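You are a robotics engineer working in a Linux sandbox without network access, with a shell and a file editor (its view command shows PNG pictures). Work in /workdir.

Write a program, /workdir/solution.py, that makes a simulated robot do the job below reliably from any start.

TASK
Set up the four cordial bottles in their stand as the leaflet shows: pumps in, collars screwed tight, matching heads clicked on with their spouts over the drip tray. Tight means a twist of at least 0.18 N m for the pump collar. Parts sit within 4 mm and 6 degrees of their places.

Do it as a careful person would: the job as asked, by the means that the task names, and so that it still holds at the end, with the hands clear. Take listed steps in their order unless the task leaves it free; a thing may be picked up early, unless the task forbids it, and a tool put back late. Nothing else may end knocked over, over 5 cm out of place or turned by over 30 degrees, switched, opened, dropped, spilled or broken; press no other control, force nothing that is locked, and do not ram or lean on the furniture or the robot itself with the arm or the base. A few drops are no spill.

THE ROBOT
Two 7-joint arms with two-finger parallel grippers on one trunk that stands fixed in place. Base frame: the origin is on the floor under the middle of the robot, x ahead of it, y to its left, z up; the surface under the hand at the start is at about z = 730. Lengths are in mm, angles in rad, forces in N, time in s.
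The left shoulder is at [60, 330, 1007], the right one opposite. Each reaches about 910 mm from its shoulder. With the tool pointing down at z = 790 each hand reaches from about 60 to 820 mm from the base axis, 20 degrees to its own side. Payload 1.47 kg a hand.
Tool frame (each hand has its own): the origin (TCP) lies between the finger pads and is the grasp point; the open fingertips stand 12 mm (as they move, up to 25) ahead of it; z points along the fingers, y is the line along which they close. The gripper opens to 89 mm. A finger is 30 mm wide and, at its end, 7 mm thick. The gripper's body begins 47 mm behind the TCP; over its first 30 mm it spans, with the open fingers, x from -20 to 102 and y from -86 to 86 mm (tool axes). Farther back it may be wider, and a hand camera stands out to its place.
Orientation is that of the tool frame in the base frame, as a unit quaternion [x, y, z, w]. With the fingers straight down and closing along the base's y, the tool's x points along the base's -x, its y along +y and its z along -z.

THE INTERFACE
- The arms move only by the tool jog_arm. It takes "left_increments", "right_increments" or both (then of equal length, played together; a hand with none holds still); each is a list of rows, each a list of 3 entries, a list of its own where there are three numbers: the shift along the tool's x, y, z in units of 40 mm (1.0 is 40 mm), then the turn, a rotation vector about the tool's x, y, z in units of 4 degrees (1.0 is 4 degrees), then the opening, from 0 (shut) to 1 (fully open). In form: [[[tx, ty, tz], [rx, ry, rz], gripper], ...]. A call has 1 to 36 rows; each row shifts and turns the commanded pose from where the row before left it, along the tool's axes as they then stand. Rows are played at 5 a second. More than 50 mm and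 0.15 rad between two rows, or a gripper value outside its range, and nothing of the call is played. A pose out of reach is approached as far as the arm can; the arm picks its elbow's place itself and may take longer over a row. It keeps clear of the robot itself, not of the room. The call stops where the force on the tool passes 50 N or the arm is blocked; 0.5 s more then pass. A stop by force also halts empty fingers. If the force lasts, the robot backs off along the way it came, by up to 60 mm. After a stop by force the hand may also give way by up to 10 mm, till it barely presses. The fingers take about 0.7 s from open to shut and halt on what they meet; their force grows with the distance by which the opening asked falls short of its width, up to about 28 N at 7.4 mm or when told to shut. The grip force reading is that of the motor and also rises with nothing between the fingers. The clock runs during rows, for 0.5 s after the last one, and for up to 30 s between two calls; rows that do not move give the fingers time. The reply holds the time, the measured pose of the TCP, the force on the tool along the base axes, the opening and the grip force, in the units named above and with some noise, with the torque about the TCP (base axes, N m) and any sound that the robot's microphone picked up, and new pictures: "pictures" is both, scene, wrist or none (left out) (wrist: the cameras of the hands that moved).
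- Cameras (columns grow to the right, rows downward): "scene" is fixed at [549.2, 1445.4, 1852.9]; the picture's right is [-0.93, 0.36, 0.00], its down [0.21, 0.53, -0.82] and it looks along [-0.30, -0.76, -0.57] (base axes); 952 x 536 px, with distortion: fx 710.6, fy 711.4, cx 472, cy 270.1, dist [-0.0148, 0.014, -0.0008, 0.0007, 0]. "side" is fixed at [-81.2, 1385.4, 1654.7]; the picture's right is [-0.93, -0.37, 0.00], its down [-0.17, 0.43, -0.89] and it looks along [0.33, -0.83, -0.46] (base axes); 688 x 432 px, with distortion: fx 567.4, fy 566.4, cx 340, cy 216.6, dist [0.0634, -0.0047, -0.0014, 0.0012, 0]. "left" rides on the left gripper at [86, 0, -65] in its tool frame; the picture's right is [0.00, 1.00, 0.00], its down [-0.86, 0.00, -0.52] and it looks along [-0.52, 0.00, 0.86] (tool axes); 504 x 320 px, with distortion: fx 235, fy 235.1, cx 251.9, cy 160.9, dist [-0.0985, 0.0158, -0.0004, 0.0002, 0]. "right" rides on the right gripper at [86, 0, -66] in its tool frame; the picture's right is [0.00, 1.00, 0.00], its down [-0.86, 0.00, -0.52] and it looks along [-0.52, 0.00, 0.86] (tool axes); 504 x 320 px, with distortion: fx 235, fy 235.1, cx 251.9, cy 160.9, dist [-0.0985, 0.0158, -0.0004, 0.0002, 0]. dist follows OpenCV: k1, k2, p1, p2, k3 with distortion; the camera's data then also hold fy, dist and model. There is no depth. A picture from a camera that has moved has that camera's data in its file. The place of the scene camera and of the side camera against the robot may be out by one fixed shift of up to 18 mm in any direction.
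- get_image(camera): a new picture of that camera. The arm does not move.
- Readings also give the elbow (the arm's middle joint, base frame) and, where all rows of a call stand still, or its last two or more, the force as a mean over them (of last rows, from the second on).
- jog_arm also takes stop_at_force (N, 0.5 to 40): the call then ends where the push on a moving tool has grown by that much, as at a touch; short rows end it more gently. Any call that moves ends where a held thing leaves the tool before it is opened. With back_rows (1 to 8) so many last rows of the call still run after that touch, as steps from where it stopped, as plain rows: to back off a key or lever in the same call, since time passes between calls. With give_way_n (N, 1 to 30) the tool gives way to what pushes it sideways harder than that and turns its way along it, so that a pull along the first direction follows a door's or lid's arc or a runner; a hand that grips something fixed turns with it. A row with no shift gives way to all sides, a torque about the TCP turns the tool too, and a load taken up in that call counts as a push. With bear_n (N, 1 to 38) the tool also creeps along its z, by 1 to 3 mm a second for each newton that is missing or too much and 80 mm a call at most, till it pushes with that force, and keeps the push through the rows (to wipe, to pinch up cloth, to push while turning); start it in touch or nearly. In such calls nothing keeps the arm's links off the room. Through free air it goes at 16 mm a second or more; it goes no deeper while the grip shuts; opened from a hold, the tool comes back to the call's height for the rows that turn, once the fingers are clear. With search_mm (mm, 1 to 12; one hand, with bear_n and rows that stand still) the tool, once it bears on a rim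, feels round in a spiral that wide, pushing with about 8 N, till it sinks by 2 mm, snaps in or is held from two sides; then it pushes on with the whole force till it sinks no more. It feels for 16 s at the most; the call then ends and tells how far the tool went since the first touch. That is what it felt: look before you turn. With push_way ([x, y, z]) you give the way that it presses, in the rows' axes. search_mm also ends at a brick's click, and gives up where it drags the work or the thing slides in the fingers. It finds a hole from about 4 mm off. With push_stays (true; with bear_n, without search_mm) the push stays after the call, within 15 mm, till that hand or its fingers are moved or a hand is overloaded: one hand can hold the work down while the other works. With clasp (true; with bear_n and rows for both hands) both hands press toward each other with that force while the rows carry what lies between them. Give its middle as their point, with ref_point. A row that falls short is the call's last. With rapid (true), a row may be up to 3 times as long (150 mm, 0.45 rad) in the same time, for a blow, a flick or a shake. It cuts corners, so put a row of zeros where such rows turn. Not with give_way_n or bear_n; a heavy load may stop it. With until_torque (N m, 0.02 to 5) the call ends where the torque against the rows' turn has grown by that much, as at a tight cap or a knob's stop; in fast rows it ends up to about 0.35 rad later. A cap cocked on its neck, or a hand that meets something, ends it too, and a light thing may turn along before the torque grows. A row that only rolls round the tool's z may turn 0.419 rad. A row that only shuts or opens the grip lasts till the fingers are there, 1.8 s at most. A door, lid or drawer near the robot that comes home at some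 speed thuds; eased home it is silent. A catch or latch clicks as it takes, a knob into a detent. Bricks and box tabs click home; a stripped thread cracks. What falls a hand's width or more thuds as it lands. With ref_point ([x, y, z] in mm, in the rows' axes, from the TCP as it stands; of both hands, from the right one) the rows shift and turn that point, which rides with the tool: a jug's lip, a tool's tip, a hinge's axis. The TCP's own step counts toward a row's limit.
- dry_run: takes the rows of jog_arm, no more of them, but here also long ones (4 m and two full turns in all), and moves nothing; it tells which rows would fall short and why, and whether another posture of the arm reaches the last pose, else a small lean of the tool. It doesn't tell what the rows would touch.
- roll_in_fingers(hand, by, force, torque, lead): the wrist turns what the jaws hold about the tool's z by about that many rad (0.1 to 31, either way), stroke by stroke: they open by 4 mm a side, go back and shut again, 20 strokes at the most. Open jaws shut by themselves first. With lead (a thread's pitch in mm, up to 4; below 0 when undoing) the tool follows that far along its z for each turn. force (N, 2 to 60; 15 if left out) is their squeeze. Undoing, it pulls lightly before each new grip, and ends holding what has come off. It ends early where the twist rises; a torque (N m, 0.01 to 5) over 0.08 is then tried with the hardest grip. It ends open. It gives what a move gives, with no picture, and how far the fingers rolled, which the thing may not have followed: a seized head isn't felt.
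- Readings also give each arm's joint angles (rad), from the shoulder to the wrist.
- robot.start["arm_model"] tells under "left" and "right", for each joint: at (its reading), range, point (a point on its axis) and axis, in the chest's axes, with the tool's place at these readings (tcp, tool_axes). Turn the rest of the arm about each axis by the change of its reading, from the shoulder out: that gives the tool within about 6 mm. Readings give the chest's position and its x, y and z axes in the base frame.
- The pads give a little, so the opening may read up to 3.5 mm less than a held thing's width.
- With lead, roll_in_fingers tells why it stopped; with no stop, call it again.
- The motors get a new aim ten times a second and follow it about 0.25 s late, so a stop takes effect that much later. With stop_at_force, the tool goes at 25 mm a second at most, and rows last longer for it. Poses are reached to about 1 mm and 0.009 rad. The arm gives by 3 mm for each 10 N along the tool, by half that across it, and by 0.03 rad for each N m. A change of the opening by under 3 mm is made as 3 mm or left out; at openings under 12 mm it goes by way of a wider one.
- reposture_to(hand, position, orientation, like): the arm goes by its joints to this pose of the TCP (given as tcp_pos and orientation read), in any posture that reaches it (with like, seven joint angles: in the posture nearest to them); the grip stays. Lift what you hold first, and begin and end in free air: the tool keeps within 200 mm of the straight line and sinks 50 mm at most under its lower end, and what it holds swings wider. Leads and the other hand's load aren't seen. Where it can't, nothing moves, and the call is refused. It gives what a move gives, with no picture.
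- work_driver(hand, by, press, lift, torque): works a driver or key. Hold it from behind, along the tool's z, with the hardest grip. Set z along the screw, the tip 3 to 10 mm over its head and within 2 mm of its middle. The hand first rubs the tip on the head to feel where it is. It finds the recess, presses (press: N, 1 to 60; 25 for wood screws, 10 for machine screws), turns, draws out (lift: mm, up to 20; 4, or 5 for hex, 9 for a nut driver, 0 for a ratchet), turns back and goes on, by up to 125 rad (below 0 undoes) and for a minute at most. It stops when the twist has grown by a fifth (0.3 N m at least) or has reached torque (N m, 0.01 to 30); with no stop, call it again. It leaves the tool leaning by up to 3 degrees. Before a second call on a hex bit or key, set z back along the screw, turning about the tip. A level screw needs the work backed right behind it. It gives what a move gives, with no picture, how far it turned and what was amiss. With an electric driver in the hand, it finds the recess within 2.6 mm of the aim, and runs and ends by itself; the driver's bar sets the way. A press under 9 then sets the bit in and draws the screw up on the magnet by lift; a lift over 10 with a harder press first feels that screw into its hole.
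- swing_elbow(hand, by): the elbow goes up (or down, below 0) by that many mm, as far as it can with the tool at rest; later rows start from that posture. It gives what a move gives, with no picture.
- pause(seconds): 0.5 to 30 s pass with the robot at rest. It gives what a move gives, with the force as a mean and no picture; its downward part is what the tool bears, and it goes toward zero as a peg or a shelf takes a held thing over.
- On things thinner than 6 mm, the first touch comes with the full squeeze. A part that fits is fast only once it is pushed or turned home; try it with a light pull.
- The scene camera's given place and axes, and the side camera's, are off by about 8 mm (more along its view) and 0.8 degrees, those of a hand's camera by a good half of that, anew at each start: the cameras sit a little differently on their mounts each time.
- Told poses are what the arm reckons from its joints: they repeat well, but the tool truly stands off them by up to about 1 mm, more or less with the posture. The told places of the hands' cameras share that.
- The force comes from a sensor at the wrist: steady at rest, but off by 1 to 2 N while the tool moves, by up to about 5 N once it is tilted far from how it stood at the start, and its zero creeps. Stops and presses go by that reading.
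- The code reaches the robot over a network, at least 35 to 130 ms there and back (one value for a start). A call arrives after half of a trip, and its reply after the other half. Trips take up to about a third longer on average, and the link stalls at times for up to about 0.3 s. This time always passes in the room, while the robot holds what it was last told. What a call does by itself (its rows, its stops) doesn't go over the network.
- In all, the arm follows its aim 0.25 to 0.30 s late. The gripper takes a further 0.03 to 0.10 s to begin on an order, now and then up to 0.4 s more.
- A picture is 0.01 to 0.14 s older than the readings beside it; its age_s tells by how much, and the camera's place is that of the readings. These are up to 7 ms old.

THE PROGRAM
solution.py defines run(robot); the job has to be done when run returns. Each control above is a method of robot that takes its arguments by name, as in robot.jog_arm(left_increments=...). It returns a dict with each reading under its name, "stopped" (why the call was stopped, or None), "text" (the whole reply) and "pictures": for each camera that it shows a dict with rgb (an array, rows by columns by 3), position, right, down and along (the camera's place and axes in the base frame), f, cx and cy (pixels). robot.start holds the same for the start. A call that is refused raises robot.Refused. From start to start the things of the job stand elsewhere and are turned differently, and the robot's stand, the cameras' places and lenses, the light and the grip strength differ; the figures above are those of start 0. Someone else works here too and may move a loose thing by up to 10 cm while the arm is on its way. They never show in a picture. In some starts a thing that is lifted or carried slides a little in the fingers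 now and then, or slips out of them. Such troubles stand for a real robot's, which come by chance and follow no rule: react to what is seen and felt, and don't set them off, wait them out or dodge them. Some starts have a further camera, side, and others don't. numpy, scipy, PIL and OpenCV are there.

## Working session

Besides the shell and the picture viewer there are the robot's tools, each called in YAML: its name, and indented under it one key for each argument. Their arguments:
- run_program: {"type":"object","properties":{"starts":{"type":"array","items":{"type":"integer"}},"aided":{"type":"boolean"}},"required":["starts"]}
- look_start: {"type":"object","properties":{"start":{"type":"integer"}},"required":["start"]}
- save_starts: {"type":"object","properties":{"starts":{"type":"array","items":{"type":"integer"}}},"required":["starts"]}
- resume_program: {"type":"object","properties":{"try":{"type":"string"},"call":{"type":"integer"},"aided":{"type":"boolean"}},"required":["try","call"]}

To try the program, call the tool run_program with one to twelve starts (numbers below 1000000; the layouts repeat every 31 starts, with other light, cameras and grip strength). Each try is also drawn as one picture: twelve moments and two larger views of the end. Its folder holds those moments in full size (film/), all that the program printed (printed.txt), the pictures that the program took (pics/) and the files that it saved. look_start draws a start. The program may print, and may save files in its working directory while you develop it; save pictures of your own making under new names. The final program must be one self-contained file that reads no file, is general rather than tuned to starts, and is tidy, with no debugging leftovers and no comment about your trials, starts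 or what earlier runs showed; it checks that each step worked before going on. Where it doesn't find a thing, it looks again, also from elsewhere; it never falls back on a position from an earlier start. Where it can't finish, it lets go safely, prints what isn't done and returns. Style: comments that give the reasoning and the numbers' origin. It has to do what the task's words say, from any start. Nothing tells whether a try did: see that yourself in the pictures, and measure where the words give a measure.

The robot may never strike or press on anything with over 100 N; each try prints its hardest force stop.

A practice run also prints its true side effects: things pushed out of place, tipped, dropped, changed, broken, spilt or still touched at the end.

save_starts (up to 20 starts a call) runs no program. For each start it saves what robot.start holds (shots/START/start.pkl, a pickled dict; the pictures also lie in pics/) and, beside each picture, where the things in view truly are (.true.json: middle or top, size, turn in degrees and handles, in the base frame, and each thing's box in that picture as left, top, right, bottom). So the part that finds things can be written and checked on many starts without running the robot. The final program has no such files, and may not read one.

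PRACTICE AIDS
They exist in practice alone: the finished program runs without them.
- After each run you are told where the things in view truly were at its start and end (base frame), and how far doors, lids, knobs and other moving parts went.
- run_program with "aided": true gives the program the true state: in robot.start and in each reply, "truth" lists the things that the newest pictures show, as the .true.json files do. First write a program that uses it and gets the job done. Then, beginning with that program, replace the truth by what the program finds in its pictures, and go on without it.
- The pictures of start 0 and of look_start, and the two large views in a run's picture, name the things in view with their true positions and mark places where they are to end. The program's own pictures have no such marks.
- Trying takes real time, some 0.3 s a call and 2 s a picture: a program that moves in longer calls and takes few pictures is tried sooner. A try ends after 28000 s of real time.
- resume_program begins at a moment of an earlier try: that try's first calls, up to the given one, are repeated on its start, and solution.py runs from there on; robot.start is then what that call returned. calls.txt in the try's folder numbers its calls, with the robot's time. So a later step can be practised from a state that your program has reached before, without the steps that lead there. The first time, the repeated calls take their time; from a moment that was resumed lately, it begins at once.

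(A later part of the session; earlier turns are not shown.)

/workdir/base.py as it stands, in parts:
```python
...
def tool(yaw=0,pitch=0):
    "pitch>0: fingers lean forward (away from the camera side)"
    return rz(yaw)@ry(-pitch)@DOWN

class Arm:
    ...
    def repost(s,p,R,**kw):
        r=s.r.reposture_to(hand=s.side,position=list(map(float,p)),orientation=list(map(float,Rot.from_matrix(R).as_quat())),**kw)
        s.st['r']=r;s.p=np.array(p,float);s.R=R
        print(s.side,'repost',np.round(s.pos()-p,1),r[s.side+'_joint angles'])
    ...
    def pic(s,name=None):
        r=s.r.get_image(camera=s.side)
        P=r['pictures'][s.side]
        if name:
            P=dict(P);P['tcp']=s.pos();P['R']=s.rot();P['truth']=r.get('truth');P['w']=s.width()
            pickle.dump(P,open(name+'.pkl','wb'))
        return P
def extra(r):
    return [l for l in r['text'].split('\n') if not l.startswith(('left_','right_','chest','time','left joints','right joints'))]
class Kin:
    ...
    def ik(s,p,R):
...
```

```bash
cd /workdir; sed -n 38,46p runs/007*/calls.txt; cat runs/008*/printed.txt | cut -c1-260|head -38
```

```text
38 54.0 s get_image
39 54.1 s get_image
40 55.3 s pause
41 124.7 s roll_in_fingers
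42 124.8 s get_image
43 137.4 s roll_in_fingers
44 137.5 s get_image
45 138.8 s jog_arm
46 142.9 s jog_arm
dict_keys(['stopped', 'text', 'time', 'left_tcp_pos', 'left_orientation', 'left_force', 'left_ft_torque', 'left_gripper_width', 'left_gripper_force', 'left_joint angles', 'left_elbow', 'right_tcp_pos', 'right_orientation', 'right_force', 'right_ft_torque', 'ri
right t 140.5 go [ 496.3  -26.2 1000. ] err [ 0.  -0.3  0.2] [0. 0. 0.] F [0.4, -0.3, 0.4] T [0.04, 0.06, 0.01] w 50.1 0.0 []
swing [-1.421, -0.691, 1.644, 1.672, 0.691, 1.443, 0.923] [-1.667, -0.314, 2.143, 1.71, 0.271, 1.267, 1.199] 1.4000000000000057 [-0.2 -0.7 -0.2] ['right hand out of reach, approached as far as the arm can: row 1']
right t 143.6 go [ 361.1 -133.3 1000. ] err [-0.5 -0.9 -0.1] [-0.01 -0.26  0.28] F [0.6, -0.1, 0.2] T [0.02, 0.09, 0.01] w 50.1 0.1 []
swing [-1.653, 0.574, 2.391, 2.32, -0.4, 1.286, 1.932] [-2.019, 0.449, 2.676, 2.328, -0.213, 1.227, 1.761] 1.200000000000017 [ 0.07008778 -0.94562171  0.1       ] ['right hand out of reach, approached as far as the arm can: row 1']
right t 148.0 go [ 361.1 -133.3 1000. ] err [-0.4 -0.5  0.1] [ 0.07 -0.22  0.35] F [0.0, 0.0, 0.0] T [0.01, 0.01, 0.01] w 50.1 0.1 []
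swing [-1.698, 0.553, 2.424, 2.321, -0.374, 1.272, 0.337] [-2.131, 0.429, 2.77, 2.334, -0.164, 1.213, 0.148] 1.3000000000000114 [-0.12991222 -0.94562171  0.        ] ['right hand out of reach, approached as far as the arm can: row 1']
swing [-2.131, 0.429, 2.77, 2.334, -0.164, 1.213, 0.148] [-2.129, 0.431, 2.768, 2.332, -0.166, 1.215, 0.15] 1.0 [-0.02991222 -1.04562171  0.3       ] ['right hand out of reach, approached as far as the arm can: row 1']
right t 151.9 go [ 361.1 -133.3  820. ] err [ 0.3 -1.3 -0.2] [-0.11 -0.03  0.1 ] F [0.5, -0.2, 0.2] T [0.03, 0.07, 0.01] w 50.1 0.0 []
right t 155.2 go [ 371.5 -149.2  810.4] err [-0.1 -1.  -0.4] [-0.22  0.25 -0.21] F [1.1, 0.3, 0.8] T [-0.08, 0.13, 0.08] w 50.1 0.1 []
right t 158.3 go [ 361.1 -133.3  820. ] err [ 0.5 -0.5  0.3] [ 0.1  -0.33  0.24] F [0.1, -0.2, 0.1] T [0.03, 0.01, 0.01] w 50.1 0.1 []
swing [-1.73, 0.148, 2.286, 2.63, -0.197, 0.614, 0.141] [-1.73, 0.148, 2.286, 2.63, -0.197, 0.614, 0.145] 1.0 [ 0.17008778 -0.64562171  0.2       ] ['right hand out of reach, approached as far as the arm can: row 1']
right t 160.7 go [ 361.1 -133.3  772. ] err [ 0.3 -0.4 -0.6] [0.  0.  0.1] F [0.2, -0.1, 0.3] T [0.03, 0.03, 0.02] w 50.1 0.1 []
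right t 162.0 go [ 361.1 -133.3  772. ] err [ 0.7 -0.3 -0.4] [ 0.03 -0.11  0.1 ] F [0.4, -0.3, 0.3] T [0.05, 0.06, 0.01] w 25.5 28.1 []
right t 163.9 go [ 361.1 -133.3 1000. ] err [ 0.1 -0.8 -0.4] [-0.08 -0.14  0.1 ] F [-0.2, -0.1, 0.2] T [0.03, -0.03, 0.01] w 25.5 27.5 []
right t 167.7 go [ 496.3  -26.2 1000. ] err [ 0.1 -0.3  1. ] [ 0.09 -0.07  0.3 ] F [0.3, -0.1, 0.6] T [0.01, 0.03, 0.01] w 25.5 27.8 []
swing [-1.915, -0.236, 2.447, 1.712, 0.159, 1.248, 1.887] [-1.915, -0.234, 2.447, 1.714, 0.159, 1.248, 1.885] 1.0 [-0.4 -0.3  0.7] ['right hand out of reach, approached as far as the arm can: row 1']
right t 170.5 go [ 496.3  -26.2 1000. ] err [-0.5  0.2  0.4] [-0.04 -0.16  0.41] F [0.1, -0.4, -0.2] T [0.07, 0.01, 0.0] w 25.5 28.1 []
swing [-1.831, -0.253, 2.351, 1.712, 0.187, 1.251, 2.566] [-1.833, -0.253, 2.351, 1.712, 0.187, 1.251, 2.564] 1.0 [-0.3  0.   0.6] ['right hand out of reach, approached as far as the arm can: row 1']
right t 172.6 go [ 496.3  -26.2 1000. ] err [-0.4  0.2  0.6] [-0.06 -0.15  0.03] F [0.1, 0.0, 0.0] T [0.0, 0.0, 0.01] w 25.5 28.0 []
right t 176.7 go [ 496.3  -26.2 1000. ] err [-0.3 -0.2  0.7] [0. 0. 0.] F [0.0, -0.5, 0.0] T [0.08, 0.0, 0.01] w 25.5 28.1 []
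right t 180.5 go [ 496.3  -26.2 1000. ] err [-0.2 -0.5  0. ] [0.   0.   0.41] F [-0.2, -0.3, 0.1] T [0.05, -0.04, 0.01] w 25.5 27.7 []
swing [-2.009, -0.22, 2.557, 1.714, 0.127, 1.246, -1.583] [-2.009, -0.22, 2.555, 1.714, 0.127, 1.246, -1.58] 1.0 [-0.2 -0.4  0. ] ['right hand out of reach, approached as far as the arm can: row 1']
right t 183.8 go [ 496.3  -26.2 1000. ] err [-0.2 -0.6 -0.3] [ 0.11 -0.    0.23] F [0.2, -0.2, 0.1] T [0.04, 0.03, 0.01] w 25.5 27.6 []
swing [-2.016, -0.218, 2.564, 1.716, 0.127, 1.244, -2.627] [-2.016, -0.218, 2.564, 1.716, 0.127, 1.244, -2.625] 1.0 [-0.2 -0.6 -0.3] ['right hand out of reach, approached as far as the arm can: row 1']
right t 185.8 go [496.3 -26.2 970. ] err [-0.2 -0.3 -0.1] [0.11 0.11 0.11] F [0.1, -0.3, -0.2] T [0.05, 0.02, 0.01] w 25.5 27.3 []
right t 187.3 go [496.3 -26.2 930. ] err [-0.4  0.2 31.8] [ 0.11 -0.    0.11] F [0.5, -0.1, 0.0] T [0.03, 0.07, 0.01] w 25.5 27.8 ['stopped in row 1 (right hand): the force on the tool changed by as much as was asked; the commanded pose now l']
   TRUTH [('pump', [496.0, -26.0, 847.0], -83.0, 0, [766.0, 928.0]), ('p head', [474.0, -26.0, 938.0], -89.0, 0, [926.0, 951.0])]
right t 188.3 go [495.9 -26.  960.3] err [0.2 0.1 1.7] [0. 0. 0.] F [0.2, -0.2, 2.5] T [0.0, 0.07, 0.01] w 25.5 28.0 []
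right t 189.2 go [495.9 -26.  958.8] err [0.5 0.3 3.1] [ 0.11  0.   -0.  ] F [-0.1, -0.5, 5.1] T [0.0, 0.07, 0.01] w 25.5 27.8 []
right t 190.0 go [495.9 -26.  957.3] err [0.6 0.2 4.6] [ 0.23 -0.11 -0.  ] F [-0.3, -0.3, 7.0] T [0.03, 0.11, 0.01] w 25.5 27.9 []
right t 190.9 go [495.9 -26.  955.8] err [1.  0.3 6.2] [ 0.23 -0.11 -0.  ] F [-0.9, -0.7, 9.7] T [0.01, 0.14, 0.01] w 25.5 27.7 []
right t 191.8 go [495.9 -26.  954.3] err [0.6 0.2 6.1] [ 0.23 -0.23 -0.  ] F [-0.5, -1.0, 9.7] T [0.03, 0.1, 0.01] w 25.5 28.0 []
right t 192.6 go [495.9 -26.  952.8] err [1.1 0.1 5.4] [ 0.23 -0.11 -0.  ] F [-1.2, -0.4, 8.1] T [0.0, 0.01, 0.0] w 25.5 28.2 []
right t 193.5 go [495.9 -26.  951.3] err [0.8 0.3 6.9] [ 0.34 -0.23 -0.  ] F [-1.3, -1.0, 9.6] T [0.03, 0.03, -0.01] w 25.5 28.5 []
right t 194.4 go [495.9 -26.  949.8] err [1.4 0.5 8.2] [ 0.34 -0.23 -0.  ] F [-2.5, -1.7, 12.6] T [0.03, 0.05, 0.02] w 25.5 27.6 []
right t 195.3 go [495.9 -26.  948.3] err [1.3 0.9 9.6] [ 0.34 -0.34 -0.  ] F [-2.3, -2.0, 14.2] T [-0.01, 0.06, 0.02] w 25.5 27.8 []
right t 196.1 go [495.9 -26.  946.8] err [ 1.3  0.6 10.7] [ 0.34 -0.46 -0.  ] F [-2.7, -1.6, 16.8] T [-0.03, 0.06, 0.01] w 25.5 27.9 []
```

```bash
cd /workdir
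cat base.py > solution.py; cat >> solution.py <<'E'
def run(robot):
    st={'r':robot.start}
    pickle.dump(robot.start,open('start.pkl','wb'))
    L=Arm(robot,'left',st);R=Arm(robot,'right',st)
    for A in (L,R): A.k=Kin(robot.start['arm_model'][A.side],np.array(robot.start['chest position']))
    def mv(A,p,yaw,pitch,name=None):
        q,e=A.k.ik(p,tool(yaw,pitch));t=st['r']['time'];t0=time.time();q0=st['r'][A.side+'_joint angles']
        try: A.repost(p,tool(yaw,pitch),like=list(map(float,q[0])))
        except robot.Refused as x: print('REFUSED',x);return
        print('     ',q[0].round(2),e.round(1),'dq',np.abs(q[0]-q0).max().round(2),'dt',round(st['r']['time']-t,1),round(time.time()-t0,1),extra(st['r']))
        if name: A.pic(name)
    mv(L,[400,120,1080],0,-10,'L1')
    mv(L,[480,200,1080],90,0,'L3')
    mv(R,[400,-420,1070],15,-12,'R1')
    mv(L,[500,230,1070],270,0,'L2')
    mv(L,[400,420,1090],345,-10,'L4')
    mv(R,[540,-330,1050],30,-10,'R2')
    mv(R,[480,-480,1050],90,0,'R3')
    mv(R,[480,-180,1060],90,0,'R5')
    mv(R,[480,-130,1060],270,0,'R4')
E
```

```text
(no output)
```

run_program:
  starts: [0,3,7,9,10,14]
  aided: true

```text
start 0: the program ran to its end; ended at 24 s after 18 calls; force stops 0; side effects: none; picture: runs/009_start0/film.png
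truly, at the start (base frame, mm): bottle stand middle [488.0, -45.0, 758.0], turned -13.0 degrees; cordial bottle middle [527.0, 360.0, 807.0], turned -141.0 degrees; pump middle [583.0, -250.0, 825.0], turned -92.0 degrees; cordial bottle middle [432.0, 285.0, 807.0], turned -170.0 degrees; pump middle [581.0, -312.0, 825.0], turned -92.0 degrees; cordial bottle middle [508.0, 177.0, 807.0], turned 94.0 degrees; pump middle [580.0, -374.0, 825.0], turned -92.0 degrees; cordial bottle middle [400.0, 176.0, 807.0], turned -80.0 degrees; pump middle [578.0, -436.0, 825.0], turned -92.0 degrees; pump collar middle [628.0, -334.0, 744.0], turned 82.0 degrees; pump head middle [429.0, -353.0, 748.0], turned -159.0 degrees; pump collar middle [519.0, -362.0, 745.0], turned -86.0 degrees; pump head middle [369.0, -481.0, 748.0], turned -56.0 degrees; pump collar middle [439.0, -192.0, 744.0], turned 173.0 degrees; pump head middle [356.0, -255.0, 748.0], turned 105.0 degrees; pump collar middle [462.0, -445.0, 745.0], turned -17.0 degrees
truly, at the end (base frame, mm): bottle stand middle [488.0, -45.0, 758.0], turned -13.0 degrees; cordial bottle middle [527.0, 360.0, 807.0], turned -141.0 degrees; pump middle [583.0, -250.0, 825.0], turned -92.0 degrees; cordial bottle middle [432.0, 285.0, 807.0], turned -170.0 degrees; pump middle [581.0, -312.0, 825.0], turned -92.0 degrees; cordial bottle middle [508.0, 177.0, 807.0], turned 94.0 degrees; pump middle [580.0, -374.0, 825.0], turned -92.0 degrees; cordial bottle middle [400.0, 176.0, 807.0], turned -80.0 degrees; pump middle [578.0, -436.0, 825.0], turned -92.0 degrees; pump collar middle [628.0, -334.0, 744.0], turned 82.0 degrees; pump head middle [429.0, -353.0, 748.0], turned -159.0 degrees; pump collar middle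 [519.0, -362.0, 745.0], turned -86.0 degrees; pump head middle [369.0, -481.0, 748.0], turned -56.0 degrees; pump collar middle [439.0, -192.0, 744.0], turned 173.0 degrees; pump head middle [356.0, -255.0, 748.0], turned 105.0 degrees; pump collar middle [462.0, -445.0, 745.0], turned -17.0 degrees
left repost [ 0.  -0.3 -0.2] [0.56, -0.136, -0.054, 1.843, 0.079, 1.588, -2.637]
      [ 0.5  -0.14  0.    1.84  0.08  1.59 -2.64] [0.] dq 0.32 dt 2.0 1.2 []
left repost [ 0.2 -0.7  0. ] [0.372, -0.133, -0.065, 1.861, -0.009, 1.412, -1.264]
      [ 0.3  -0.13  0.    1.86  0.    1.41 -1.27] [0.] dq 1.37 dt 2.5 1.4 []
right repost [ 0.2 -0.8 -0.1] [-0.202, -0.269, 0.005, 1.998, -0.091, 1.602, 2.693]
      [-0.19 -0.27  0.    2.   -0.09  1.6   2.69] [0.] dq 0.8 dt 1.7 1.1 []
left repost [ 0.3 -0.4 -0.1] [0.169, -0.094, 0.052, 1.85, 0.007, 1.388, 1.789]
      [ 0.22 -0.1   0.    1.85  0.    1.39  1.79] [0.] dq 3.06 dt 5.1 2.9 []
left repost [-0.4 -0.1 -0.1] [-0.206, -0.293, 0.002, 1.965, -0.075, 1.625, 2.679]
      [-0.2  -0.29  0.    1.97 -0.08  1.63  2.68] [0.] dq 0.89 dt 1.8 1.1 []
right repost [ 0.5  0.5 -0.5] [0.049, 0.138, -0.007, 1.614, -0.08, 1.545, 2.667]
      [ 0.04  0.14  0.    1.62 -0.08  1.55  2.67] [0.] dq 0.41 dt 1.4 0.9 []
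right repost [-0.1 -0.5  0.1] [-0.326, -0.112, -0.017, 1.925, -0.002, 1.332, 1.227]
      [-0.34 -0.11  0.    1.93 -0.    1.33  1.23] [0.] dq 1.44 dt 2.5 1.6 []
right repost [ 0.2 -1.1  0. ] [0.34, -0.112, -0.002, 1.897, 0.002, 1.358, 1.909]
      [ 0.34 -0.11  0.    1.9  -0.    1.36  1.91] [0.] dq 0.69 dt 2.4 1.4 []
right repost [-0.3  0.3 -0.1] [0.463, -0.049, -0.014, 1.829, -0.005, 1.361, -1.122]
      [ 0.44 -0.05  0.    1.83 -0.    1.36 -1.13] [0.] dq 3.04 dt 5.0 2.8 []

start 3: the program ran to its end; ended at 24 s after 18 calls; force stops 0; side effects: none; picture: runs/009_start3/film.png
truly, at the start (base frame, mm): bottle stand middle [620.0, -19.0, 758.0], turned -94.0 degrees; cordial bottle middle [645.0, 342.0, 807.0], turned -93.0 degrees; pump middle [700.0, -237.0, 825.0], turned -90.0 degrees; cordial bottle middle [438.0, 314.0, 807.0], turned 59.0 degrees; pump middle [700.0, -299.0, 825.0], turned -90.0 degrees; cordial bottle middle [566.0, 209.0, 807.0], turned -128.0 degrees; pump middle [700.0, -361.0, 825.0], turned -90.0 degrees; cordial bottle middle [470.0, 224.0, 807.0], turned -120.0 degrees; pump middle [700.0, -423.0, 825.0], turned -90.0 degrees; pump collar middle [559.0, -218.0, 745.0], turned -90.0 degrees; pump head middle [648.0, -254.0, 748.0], turned 157.0 degrees; pump collar middle [454.0, -363.0, 745.0], turned -129.0 degrees; pump head middle [422.0, -511.0, 742.0], turned 65.0 degrees; pump collar middle [446.0, -180.0, 743.0], turned -125.0 degrees; pump head middle [533.0, -431.0, 748.0], turned -46.0 degrees; pump collar middle [732.0, -483.0, 743.0], turned -175.0 degrees
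truly, at the end (base frame, mm): bottle stand middle [620.0, -19.0, 758.0], turned -94.0 degrees; cordial bottle middle [645.0, 342.0, 807.0], turned -93.0 degrees; pump middle [700.0, -237.0, 825.0], turned -90.0 degrees; cordial bottle middle [438.0, 314.0, 807.0], turned 59.0 degrees; pump middle [700.0, -299.0, 825.0], turned -90.0 degrees; cordial bottle middle [566.0, 209.0, 807.0], turned -128.0 degrees; pump middle [700.0, -361.0, 825.0], turned -90.0 degrees; cordial bottle middle [470.0, 224.0, 807.0], turned -120.0 degrees; pump middle [700.0, -423.0, 825.0], turned -90.0 degrees; pump collar middle [559.0, -218.0, 745.0], turned -90.0 degrees; pump head middle [648.0, -254.0, 748.0], turned 157.0 degrees; pump collar middle [454.0, -363.0, 745.0], turned -129.0 degrees; pump head middle [422.0, -511.0, 742.0], turned 65.0 degrees; pump collar middle [446.0, -180.0, 743.0], turned -125.0 degrees; pump head middle [533.0, -431.0, 748.0], turned -46.0 degrees; pump collar middle [732.0, -483.0, 743.0], turned -175.0 degrees
left repost [ 0.2 -0.2  0.6] [0.586, -0.141, -0.079, 1.848, 0.077, 1.583, -2.637]
      [ 0.5  -0.14  0.    1.85  0.08  1.59 -2.65] [0.] dq 0.19 dt 1.0 0.6 []
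left repost [0.4 0.  0. ] [0.394, -0.133, -0.087, 1.861, -0.012, 1.412, -1.26]
      [ 0.3  -0.13  0.    1.86  0.    1.41 -1.27] [0.] dq 1.37 dt 2.7 1.4 []
right repost [-0.3 -0.2 -0.1] [-0.211, -0.276, 0.012, 2.005, -0.086, 1.597, 2.688]
      [-0.19 -0.27  0.    2.   -0.09  1.6   2.69] [0.] dq 0.84 dt 1.9 1.1 []
left repost [ 0.   0.4 -0.2] [0.187, -0.094, 0.033, 1.85, 0.002, 1.386, 1.792]
      [ 0.22 -0.1   0.    1.85  0.    1.39  1.79] [0.] dq 3.06 dt 4.3 2.4 []
left repost [-0.2  0.8 -0.1] [-0.18, -0.291, -0.021, 1.965, -0.082, 1.625, 2.681]
      [-0.2  -0.29  0.    1.97 -0.08  1.62  2.68] [0.] dq 0.89 dt 1.9 1.1 []
right repost [0.  0.8 0. ] [0.052, 0.136, -0.009, 1.616, -0.084, 1.545, 2.67]
      [ 0.04  0.14  0.    1.62 -0.08  1.54  2.67] [0.] dq 0.41 dt 1.6 0.9 []
right repost [-0.5  0.   0. ] [-0.316, -0.115, -0.023, 1.929, -0.007, 1.328, 1.234]
      [-0.34 -0.11  0.    1.93  0.    1.33  1.23] [0.] dq 1.44 dt 2.5 1.4 []
right repost [ 0.6 -1.  -0.4] [0.325, -0.112, 0.016, 1.897, -0.002, 1.36, 1.915]
      [ 0.34 -0.11  0.    1.9   0.    1.36  1.91] [0.] dq 0.68 dt 2.5 1.3 []
right repost [ 0.6 -0.2 -0.2] [0.447, -0.049, -0.003, 1.829, -0.002, 1.361, -1.127]
      [ 0.44 -0.05  0.    1.83  0.    1.36 -1.13] [0.] dq 3.04 dt 5.1 2.9 []

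start 7: the program ran to its end; ended at 30 s after 18 calls; force stops 0; side effects: none; picture: runs/009_start7/film.png
truly, at the start (base frame, mm): bottle stand middle [586.0, 208.0, 758.0], turned 173.0 degrees; cordial bottle middle [629.0, 555.0, 807.0], turned -116.0 degrees; pump middle [688.0, -90.0, 825.0], turned -90.0 degrees; cordial bottle middle [425.0, 378.0, 805.0], turned 149.0 degrees; pump middle [689.0, -152.0, 825.0], turned -90.0 degrees; cordial bottle middle [614.0, 430.0, 807.0], turned -58.0 degrees; pump middle [689.0, -214.0, 825.0], turned -90.0 degrees; cordial bottle middle [482.0, 483.0, 807.0], turned -98.0 degrees; pump middle [689.0, -276.0, 825.0], turned -90.0 degrees; pump collar middle [497.0, -165.0, 745.0], turned 32.0 degrees; pump head middle [473.0, -12.0, 742.0], turned -95.0 degrees; pump collar middle [616.0, -158.0, 745.0], turned 101.0 degrees; pump head middle [519.0, -321.0, 743.0], turned -124.0 degrees; pump collar middle [637.0, -88.0, 745.0], turned 81.0 degrees; pump head middle [457.0, -85.0, 748.0], turned 47.0 degrees; pump collar middle [441.0, -281.0, 745.0], turned 73.0 degrees
truly, at the end (base frame, mm): bottle stand middle [586.0, 208.0, 758.0], turned 173.0 degrees; cordial bottle middle [629.0, 555.0, 807.0], turned -116.0 degrees; pump middle [688.0, -90.0, 825.0], turned -90.0 degrees; cordial bottle middle [425.0, 378.0, 805.0], turned 149.0 degrees; pump middle [689.0, -152.0, 825.0], turned -90.0 degrees; cordial bottle middle [614.0, 430.0, 807.0], turned -58.0 degrees; pump middle [689.0, -214.0, 825.0], turned -90.0 degrees; cordial bottle middle [482.0, 483.0, 807.0], turned -98.0 degrees; pump middle [689.0, -276.0, 825.0], turned -90.0 degrees; pump collar middle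 [497.0, -165.0, 745.0], turned 32.0 degrees; pump head middle [473.0, -12.0, 742.0], turned -95.0 degrees; pump collar middle [616.0, -158.0, 745.0], turned 101.0 degrees; pump head middle [519.0, -321.0, 743.0], turned -124.0 degrees; pump collar middle [637.0, -88.0, 745.0], turned 81.0 degrees; pump head middle [457.0, -85.0, 748.0], turned 47.0 degrees; pump collar middle [441.0, -281.0, 745.0], turned 73.0 degrees
left repost [-0.8 -0.1  0.4] [0.508, -0.14, -0.005, 1.845, 0.084, 1.588, -2.646]
      [ 0.5  -0.14  0.    1.85  0.08  1.59 -2.64] [0.] dq 0.28 dt 1.1 0.7 []
left repost [0.4 0.6 0. ] [0.321, -0.131, -0.021, 1.861, -0.003, 1.414, -1.267]
      [ 0.3  -0.13  0.    1.86  0.    1.41 -1.27] [0.] dq 1.38 dt 2.4 1.3 []
right repost [0.7 0.2 0.2] [-0.204, -0.269, 0.01, 1.998, -0.091, 1.602, 2.69]
      [-0.19 -0.27  0.    2.   -0.09  1.6   2.69] [0.] dq 5.11 dt 6.5 3.7 []
left repost [-0.2  0.5 -0.1] [0.124, -0.098, 0.093, 1.854, 0.007, 1.384, 1.791]
      [ 0.22 -0.1   0.    1.85  0.    1.39  1.79] [0.] dq 3.06 dt 4.3 2.4 []
left repost [ 0.8 -0.2 -0.5] [-0.218, -0.291, 0.012, 1.965, -0.072, 1.623, 2.674]
      [-0.2  -0.29  0.    1.97 -0.08  1.63  2.68] [0.] dq 0.89 dt 2.6 1.4 []
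right repost [-0.8 -0.9 -0.4] [0.033, 0.134, 0.007, 1.618, -0.08, 1.545, 2.665]
      [ 0.04  0.14  0.    1.62 -0.08  1.54  2.67] [0.] dq 0.4 dt 2.0 1.2 []
right repost [-0.1  0.8  0. ] [-0.333, -0.117, -0.007, 1.93, -0.003, 1.325, 1.234]
      [-0.34 -0.11  0.    1.93  0.    1.33  1.23] [0.] dq 1.44 dt 3.3 1.9 []
right repost [ 0.5 -1.  -0.3] [0.316, -0.113, 0.024, 1.899, 0.002, 1.356, 1.913]
      [ 0.34 -0.11  0.    1.9   0.    1.36  1.91] [0.] dq 0.68 dt 2.4 1.3 []
right repost [ 0.1  0.5 -0.3] [0.443, -0.051, 0.003, 1.833, -0.003, 1.358, -1.126]
      [ 0.44 -0.05  0.    1.83  0.    1.36 -1.13] [0.] dq 3.04 dt 5.0 2.9 []

start 9: the program ran to its end; ended at 29 s after 18 calls; force stops 0; side effects: none; picture: runs/009_start9/film.png
truly, at the start (base frame, mm): bottle stand middle [524.0, 28.0, 758.0], turned -87.0 degrees; cordial bottle middle [499.0, 349.0, 807.0], turned 122.0 degrees; pump middle [600.0, -187.0, 825.0], turned -90.0 degrees; cordial bottle middle [381.0, 365.0, 807.0], turned -60.0 degrees; pump middle [600.0, -249.0, 825.0], turned -90.0 degrees; cordial bottle middle [395.0, 127.0, 756.0], turned -82.0 degrees; pump middle [600.0, -311.0, 825.0], turned -90.0 degrees; cordial bottle middle [484.0, 264.0, 807.0], turned 146.0 degrees; pump middle [600.0, -373.0, 825.0], turned -90.0 degrees; pump collar middle [415.0, -364.0, 745.0], turned -103.0 degrees; pump head middle [379.0, -221.0, 748.0], turned -172.0 degrees; pump collar middle [507.0, -171.0, 745.0], turned -150.0 degrees; pump head middle [554.0, -362.0, 748.0], turned 174.0 degrees; pump collar middle [336.0, -364.0, 744.0], turned -123.0 degrees; pump head middle [393.0, -133.0, 748.0], turned -136.0 degrees; pump collar middle [452.0, -424.0, 744.0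], turned -166.0 degrees
truly, at the end (base frame, mm): bottle stand middle [524.0, 28.0, 758.0], turned -87.0 degrees; cordial bottle middle [499.0, 349.0, 807.0], turned 122.0 degrees; pump middle [600.0, -187.0, 825.0], turned -90.0 degrees; cordial bottle middle [381.0, 365.0, 807.0], turned -60.0 degrees; pump middle [600.0, -249.0, 825.0], turned -90.0 degrees; cordial bottle middle [395.0, 127.0, 756.0], turned -82.0 degrees; pump middle [600.0, -311.0, 825.0], turned -90.0 degrees; cordial bottle middle [484.0, 264.0, 807.0], turned 146.0 degrees; pump middle [600.0, -373.0, 825.0], turned -90.0 degrees; pump collar middle [415.0, -364.0, 745.0], turned -103.0 degrees; pump head middle [379.0, -221.0, 748.0], turned -172.0 degrees; pump collar middle [507.0, -171.0, 745.0], turned -150.0 degrees; pump head middle [554.0, -362.0, 748.0], turned 174.0 degrees; pump collar middle [336.0, -364.0, 744.0], turned -123.0 degrees; pump head middle [393.0, -133.0, 748.0], turned -136.0 degrees; pump collar middle [452.0, -424.0, 744.0], turned -166.0 degrees
left repost [-0.5 -0.4 -0.6] [0.496, -0.138, 0.005, 1.847, 0.086, 1.588, -2.642]
      [ 0.5  -0.14  0.    1.84  0.08  1.59 -2.64] [0.] dq 0.26 dt 1.3 0.8 []
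left repost [0.3 0.  0.1] [0.311, -0.134, -0.01, 1.864, -0.002, 1.41, -1.271]
      [ 0.3  -0.13  0.    1.86 -0.    1.41 -1.27] [0.] dq 1.37 dt 2.6 1.4 []
right repost [ 0.4  0.1 -0.3] [-0.173, -0.267, -0.016, 1.998, -0.096, 1.604, 2.695]
      [-0.19 -0.27  0.    2.   -0.09  1.6   2.69] [0.] dq 5.1 dt 6.6 4.1 []
left repost [-0.2  0.1  0.1] [0.113, -0.096, 0.103, 1.85, 0.012, 1.388, 1.782]
      [ 0.22 -0.1   0.    1.85 -0.    1.39  1.79] [0.] dq 3.07 dt 4.4 2.5 []
left repost [-0.2 -0.1  0.4] [-0.168, -0.293, -0.031, 1.963, -0.082, 1.627, 2.684]
      [-0.2  -0.29  0.    1.97 -0.08  1.63  2.68] [0.] dq 0.9 dt 2.2 1.2 []
right repost [0.3 0.3 0. ] [-0.056, 0.14, 0.105, 1.613, -0.091, 1.55, 2.674]
      [ 0.04  0.14  0.    1.62 -0.08  1.54  2.67] [0.] dq 0.4 dt 1.6 0.9 []
right repost [-0.6  0.  -0.4] [-0.257, -0.119, -0.082, 1.934, -0.009, 1.323, 1.232]
      [-0.34 -0.11  0.    1.93  0.    1.33  1.23] [0.] dq 1.45 dt 2.6 1.5 []
right repost [ 0.6 -0.9 -0.2] [0.358, -0.115, -0.016, 1.902, -0.003, 1.353, 1.913]
      [ 0.34 -0.11  0.    1.9   0.    1.36  1.91] [0.] dq 0.68 dt 2.6 1.4 []
right repost [0.2 0.1 0.4] [0.478, -0.047, -0.033, 1.827, 0.0, 1.361, -1.122]
      [ 0.44 -0.05  0.    1.83  0.    1.36 -1.13] [0.] dq 3.04 dt 5.2 2.8 []

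start 10: the program ran to its end; ended at 28 s after 18 calls; force stops 0; side effects: none; picture: runs/009_start10/film.png
truly, at the start (base frame, mm): bottle stand middle [642.0, 35.0, 758.0], turned -84.0 degrees; cordial bottle middle [449.0, 440.0, 807.0], turned -7.0 degrees; pump middle [700.0, -187.0, 825.0], turned -90.0 degrees; cordial bottle middle [529.0, 433.0, 807.0], turned -130.0 degrees; pump middle [700.0, -249.0, 825.0], turned -90.0 degrees; cordial bottle middle [614.0, 273.0, 807.0], turned -89.0 degrees; pump middle [700.0, -311.0, 825.0], turned -90.0 degrees; cordial bottle middle [455.0, 306.0, 807.0], turned -157.0 degrees; pump middle [700.0, -373.0, 825.0], turned -90.0 degrees; pump collar middle [755.0, -318.0, 743.0], turned 64.0 degrees; pump head middle [499.0, -265.0, 748.0], turned 141.0 degrees; pump collar middle [656.0, -188.0, 745.0], turned 92.0 degrees; pump head middle [442.0, -413.0, 748.0], turned -96.0 degrees; pump collar middle [627.0, -354.0, 745.0], turned -169.0 degrees; pump head middle [425.0, -204.0, 742.0], turned -9.0 degrees; pump collar middle [584.0, -426.0, 744.0], turned 177.0 degrees
truly, at the end (base frame, mm): bottle stand middle [642.0, 35.0, 758.0], turned -84.0 degrees; cordial bottle middle [449.0, 440.0, 807.0], turned -7.0 degrees; pump middle [700.0, -187.0, 825.0], turned -90.0 degrees; cordial bottle middle [529.0, 433.0, 807.0], turned -130.0 degrees; pump middle [700.0, -249.0, 825.0], turned -90.0 degrees; cordial bottle middle [614.0, 273.0, 807.0], turned -89.0 degrees; pump middle [700.0, -311.0, 825.0], turned -90.0 degrees; cordial bottle middle [455.0, 306.0, 807.0], turned -157.0 degrees; pump middle [700.0, -373.0, 825.0], turned -90.0 degrees; pump collar middle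 [755.0, -318.0, 743.0], turned 64.0 degrees; pump head middle [499.0, -265.0, 748.0], turned 141.0 degrees; pump collar middle [656.0, -188.0, 745.0], turned 92.0 degrees; pump head middle [442.0, -413.0, 748.0], turned -96.0 degrees; pump collar middle [627.0, -354.0, 745.0], turned -169.0 degrees; pump head middle [425.0, -204.0, 742.0], turned -9.0 degrees; pump collar middle [584.0, -426.0, 744.0], turned 177.0 degrees
left repost [-0.2 -0.4  0.3] [0.504, -0.138, -0.002, 1.845, 0.082, 1.588, -2.649]
      [ 0.5  -0.14  0.    1.85  0.08  1.59 -2.65] [0.] dq 0.2 dt 1.0 0.6 []
left repost [-0.3 -0.1  0.2] [0.319, -0.138, -0.017, 1.868, -0.002, 1.408, -1.267]
      [ 0.3  -0.13  0.    1.86 -0.    1.41 -1.27] [0.] dq 1.38 dt 2.4 1.3 []
right repost [ 0.2  0.2 -0.1] [-0.176, -0.271, -0.014, 2.0, -0.096, 1.6, 2.702]
      [-0.19 -0.27  0.    2.   -0.09  1.6   2.69] [0.] dq 5.43 dt 6.9 3.8 []
left repost [0.4 0.1 0.3] [0.12, -0.093, 0.096, 1.848, 0.012, 1.389, 1.784]
      [ 0.22 -0.1   0.    1.85 -0.    1.39  1.79] [0.] dq 3.06 dt 4.2 2.4 []
left repost [0.  0.4 0.2] [-0.208, -0.291, 0.005, 1.965, -0.08, 1.625, 2.677]
      [-0.2  -0.29  0.    1.97 -0.08  1.62  2.68] [0.] dq 0.89 dt 1.9 1.1 []
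right repost [ 0.   0.5 -0.2] [-0.056, 0.14, 0.106, 1.611, -0.094, 1.552, 2.676]
      [ 0.04  0.14  0.    1.62 -0.08  1.54  2.67] [0.] dq 0.41 dt 1.5 0.8 []
right repost [ 0.  -0.4  0.1] [-0.26, -0.113, -0.079, 1.927, -0.009, 1.328, 1.234]
      [-0.34 -0.11  0.    1.93 -0.    1.33  1.23] [0.] dq 1.45 dt 2.4 1.4 []
right repost [ 0.  -1.1 -0.1] [0.349, -0.115, -0.007, 1.901, 0.0, 1.356, 1.911]
      [ 0.34 -0.11  0.    1.9  -0.    1.36  1.91] [0.] dq 0.68 dt 2.4 1.3 []
right repost [-0.2  0.3  0.1] [0.468, -0.049, -0.021, 1.829, -0.002, 1.361, -1.124]
      [ 0.44 -0.05  0.    1.83 -0.    1.36 -1.13] [0.] dq 3.04 dt 5.0 2.8 []

start 14: the program ran to its end; ended at 28 s after 18 calls; force stops 0; side effects: none; picture: runs/009_start14/film.png
truly, at the start (base frame, mm): bottle stand middle [478.0, 28.0, 758.0], turned 15.0 degrees; cordial bottle middle [519.0, 300.0, 807.0], turned -168.0 degrees; pump middle [600.0, -187.0, 825.0], turned -90.0 degrees; cordial bottle middle [446.0, 442.0, 807.0], turned 10.0 degrees; pump middle [600.0, -249.0, 825.0], turned -90.0 degrees; cordial bottle middle [425.0, 149.0, 756.0], turned 57.0 degrees; pump middle [600.0, -311.0, 825.0], turned -90.0 degrees; cordial bottle middle [366.0, 384.0, 807.0], turned 20.0 degrees; pump middle [600.0, -373.0, 825.0], turned -90.0 degrees; pump collar middle [500.0, -178.0, 745.0], turned -90.0 degrees; pump head middle [402.0, -247.0, 748.0], turned -90.0 degrees; pump collar middle [332.0, -186.0, 743.0], turned 53.0 degrees; pump head middle [373.0, -413.0, 748.0], turned 5.0 degrees; pump collar middle [399.0, -120.0, 739.0], turned -100.0 degrees; pump head middle [548.0, -254.0, 748.0], turned -172.0 degrees; pump collar middle [500.0, -382.0, 745.0], turned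 -90.0 degrees
truly, at the end (base frame, mm): bottle stand middle [478.0, 28.0, 758.0], turned 15.0 degrees; cordial bottle middle [519.0, 300.0, 807.0], turned -168.0 degrees; pump middle [600.0, -187.0, 825.0], turned -90.0 degrees; cordial bottle middle [446.0, 442.0, 807.0], turned 10.0 degrees; pump middle [600.0, -249.0, 825.0], turned -90.0 degrees; cordial bottle middle [425.0, 149.0, 756.0], turned 57.0 degrees; pump middle [600.0, -311.0, 825.0], turned -90.0 degrees; cordial bottle middle [366.0, 384.0, 807.0], turned 20.0 degrees; pump middle [600.0, -373.0, 825.0], turned -90.0 degrees; pump collar middle [500.0, -178.0, 745.0], turned -90.0 degrees; pump head middle [402.0, -247.0, 748.0], turned -90.0 degrees; pump collar middle [332.0, -186.0, 743.0], turned 53.0 degrees; pump head middle [373.0, -413.0, 748.0], turned 5.0 degrees; pump collar middle [399.0, -120.0, 739.0], turned -100.0 degrees; pump head middle [548.0, -254.0, 748.0], turned -172.0 degrees; pump collar middle [500.0, -382.0, 745.0], turned -90.0 degrees
left repost [0.4 0.2 0. ] [0.482, -0.14, 0.017, 1.848, 0.086, 1.583, -2.644]
      [ 0.5  -0.14  0.    1.84  0.08  1.59 -2.65] [0.] dq 0.22 dt 1.2 0.7 ['head pan, tilt: [0.079, 0.984]']
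left repost [ 0.  -0.1  0.6] [0.298, -0.133, 0.003, 1.862, -0.002, 1.412, -1.265]
      [ 0.3  -0.13  0.    1.86 -0.    1.41 -1.27] [0.] dq 1.37 dt 2.4 1.4 ['head pan, tilt: [0.079, 0.984]']
right repost [ 0.1  0.2 -0.1] [-0.166, -0.271, -0.023, 2.0, -0.098, 1.602, 2.698]
      [-0.19 -0.27  0.    2.   -0.09  1.6   2.69] [0.] dq 5.1 dt 6.6 3.9 ['head pan, tilt: [0.079, 0.984]']
left repost [-0.6 -0.4  0. ] [0.105, -0.098, 0.113, 1.854, 0.012, 1.384, 1.785]
      [ 0.22 -0.09  0.    1.85 -0.    1.39  1.79] [0.] dq 3.06 dt 4.3 2.4 ['head pan, tilt: [0.079, 0.984]']
left repost [-0.2  0.4 -0.4] [-0.178, -0.291, -0.024, 1.965, -0.08, 1.625, 2.683]
      [-0.2  -0.29  0.    1.96 -0.08  1.62  2.68] [0.] dq 0.89 dt 2.0 1.2 ['head pan, tilt: [0.079, 0.984]']
right repost [0.  1.3 0.8] [-0.045, 0.141, 0.098, 1.607, -0.094, 1.555, 2.679]
      [ 0.04  0.14  0.    1.62 -0.08  1.54  2.67] [0.] dq 0.41 dt 1.3 0.8 ['head pan, tilt: [0.079, 0.984]']
right repost [ 0.2 -0.6  0.1] [-0.25, -0.113, -0.089, 1.927, -0.01, 1.328, 1.236]
      [-0.34 -0.11  0.    1.93  0.    1.33  1.23] [0.] dq 1.45 dt 2.5 1.7 ['head pan, tilt: [0.079, 0.984]']
right repost [-0.4 -0.9 -0.3] [0.33, -0.115, 0.012, 1.901, 0.0, 1.356, 1.913]
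      [ 0.34 -0.11  0.    1.9   0.    1.36  1.91] [0.] dq 0.68 dt 2.5 1.4 ['head pan, tilt: [0.079, 0.984]']
right repost [-0.1  0.2  0. ] [0.454, -0.051, -0.005, 1.831, -0.003, 1.361, -1.122]
      [ 0.44 -0.05  0.    1.83  0.    1.36 -1.13] [0.] dq 3.04 dt 5.0 2.9 ['head pan, tilt: [0.079, 0.984]']
```

```bash
cd /workdir; ls runs; grep -h REFUSED runs/*/printed.txt | head
```

```text
003_start0
004_start19
005_start19
006_start19
007_start19
008_start19
009_start0
009_start10
009_start14
009_start3
009_start7
009_start9
```

```bash
cd /workdir
python3 - <<'E'
s=open('solution.py').read()
s=s.replace("def run(robot):","def print(*a):\n    open('log.txt','a').write(' '.join(map(str,a))+'\\n')\ndef run(robot):")
open('solution.py','w').write(s)
E
```

```text
(no output)
```

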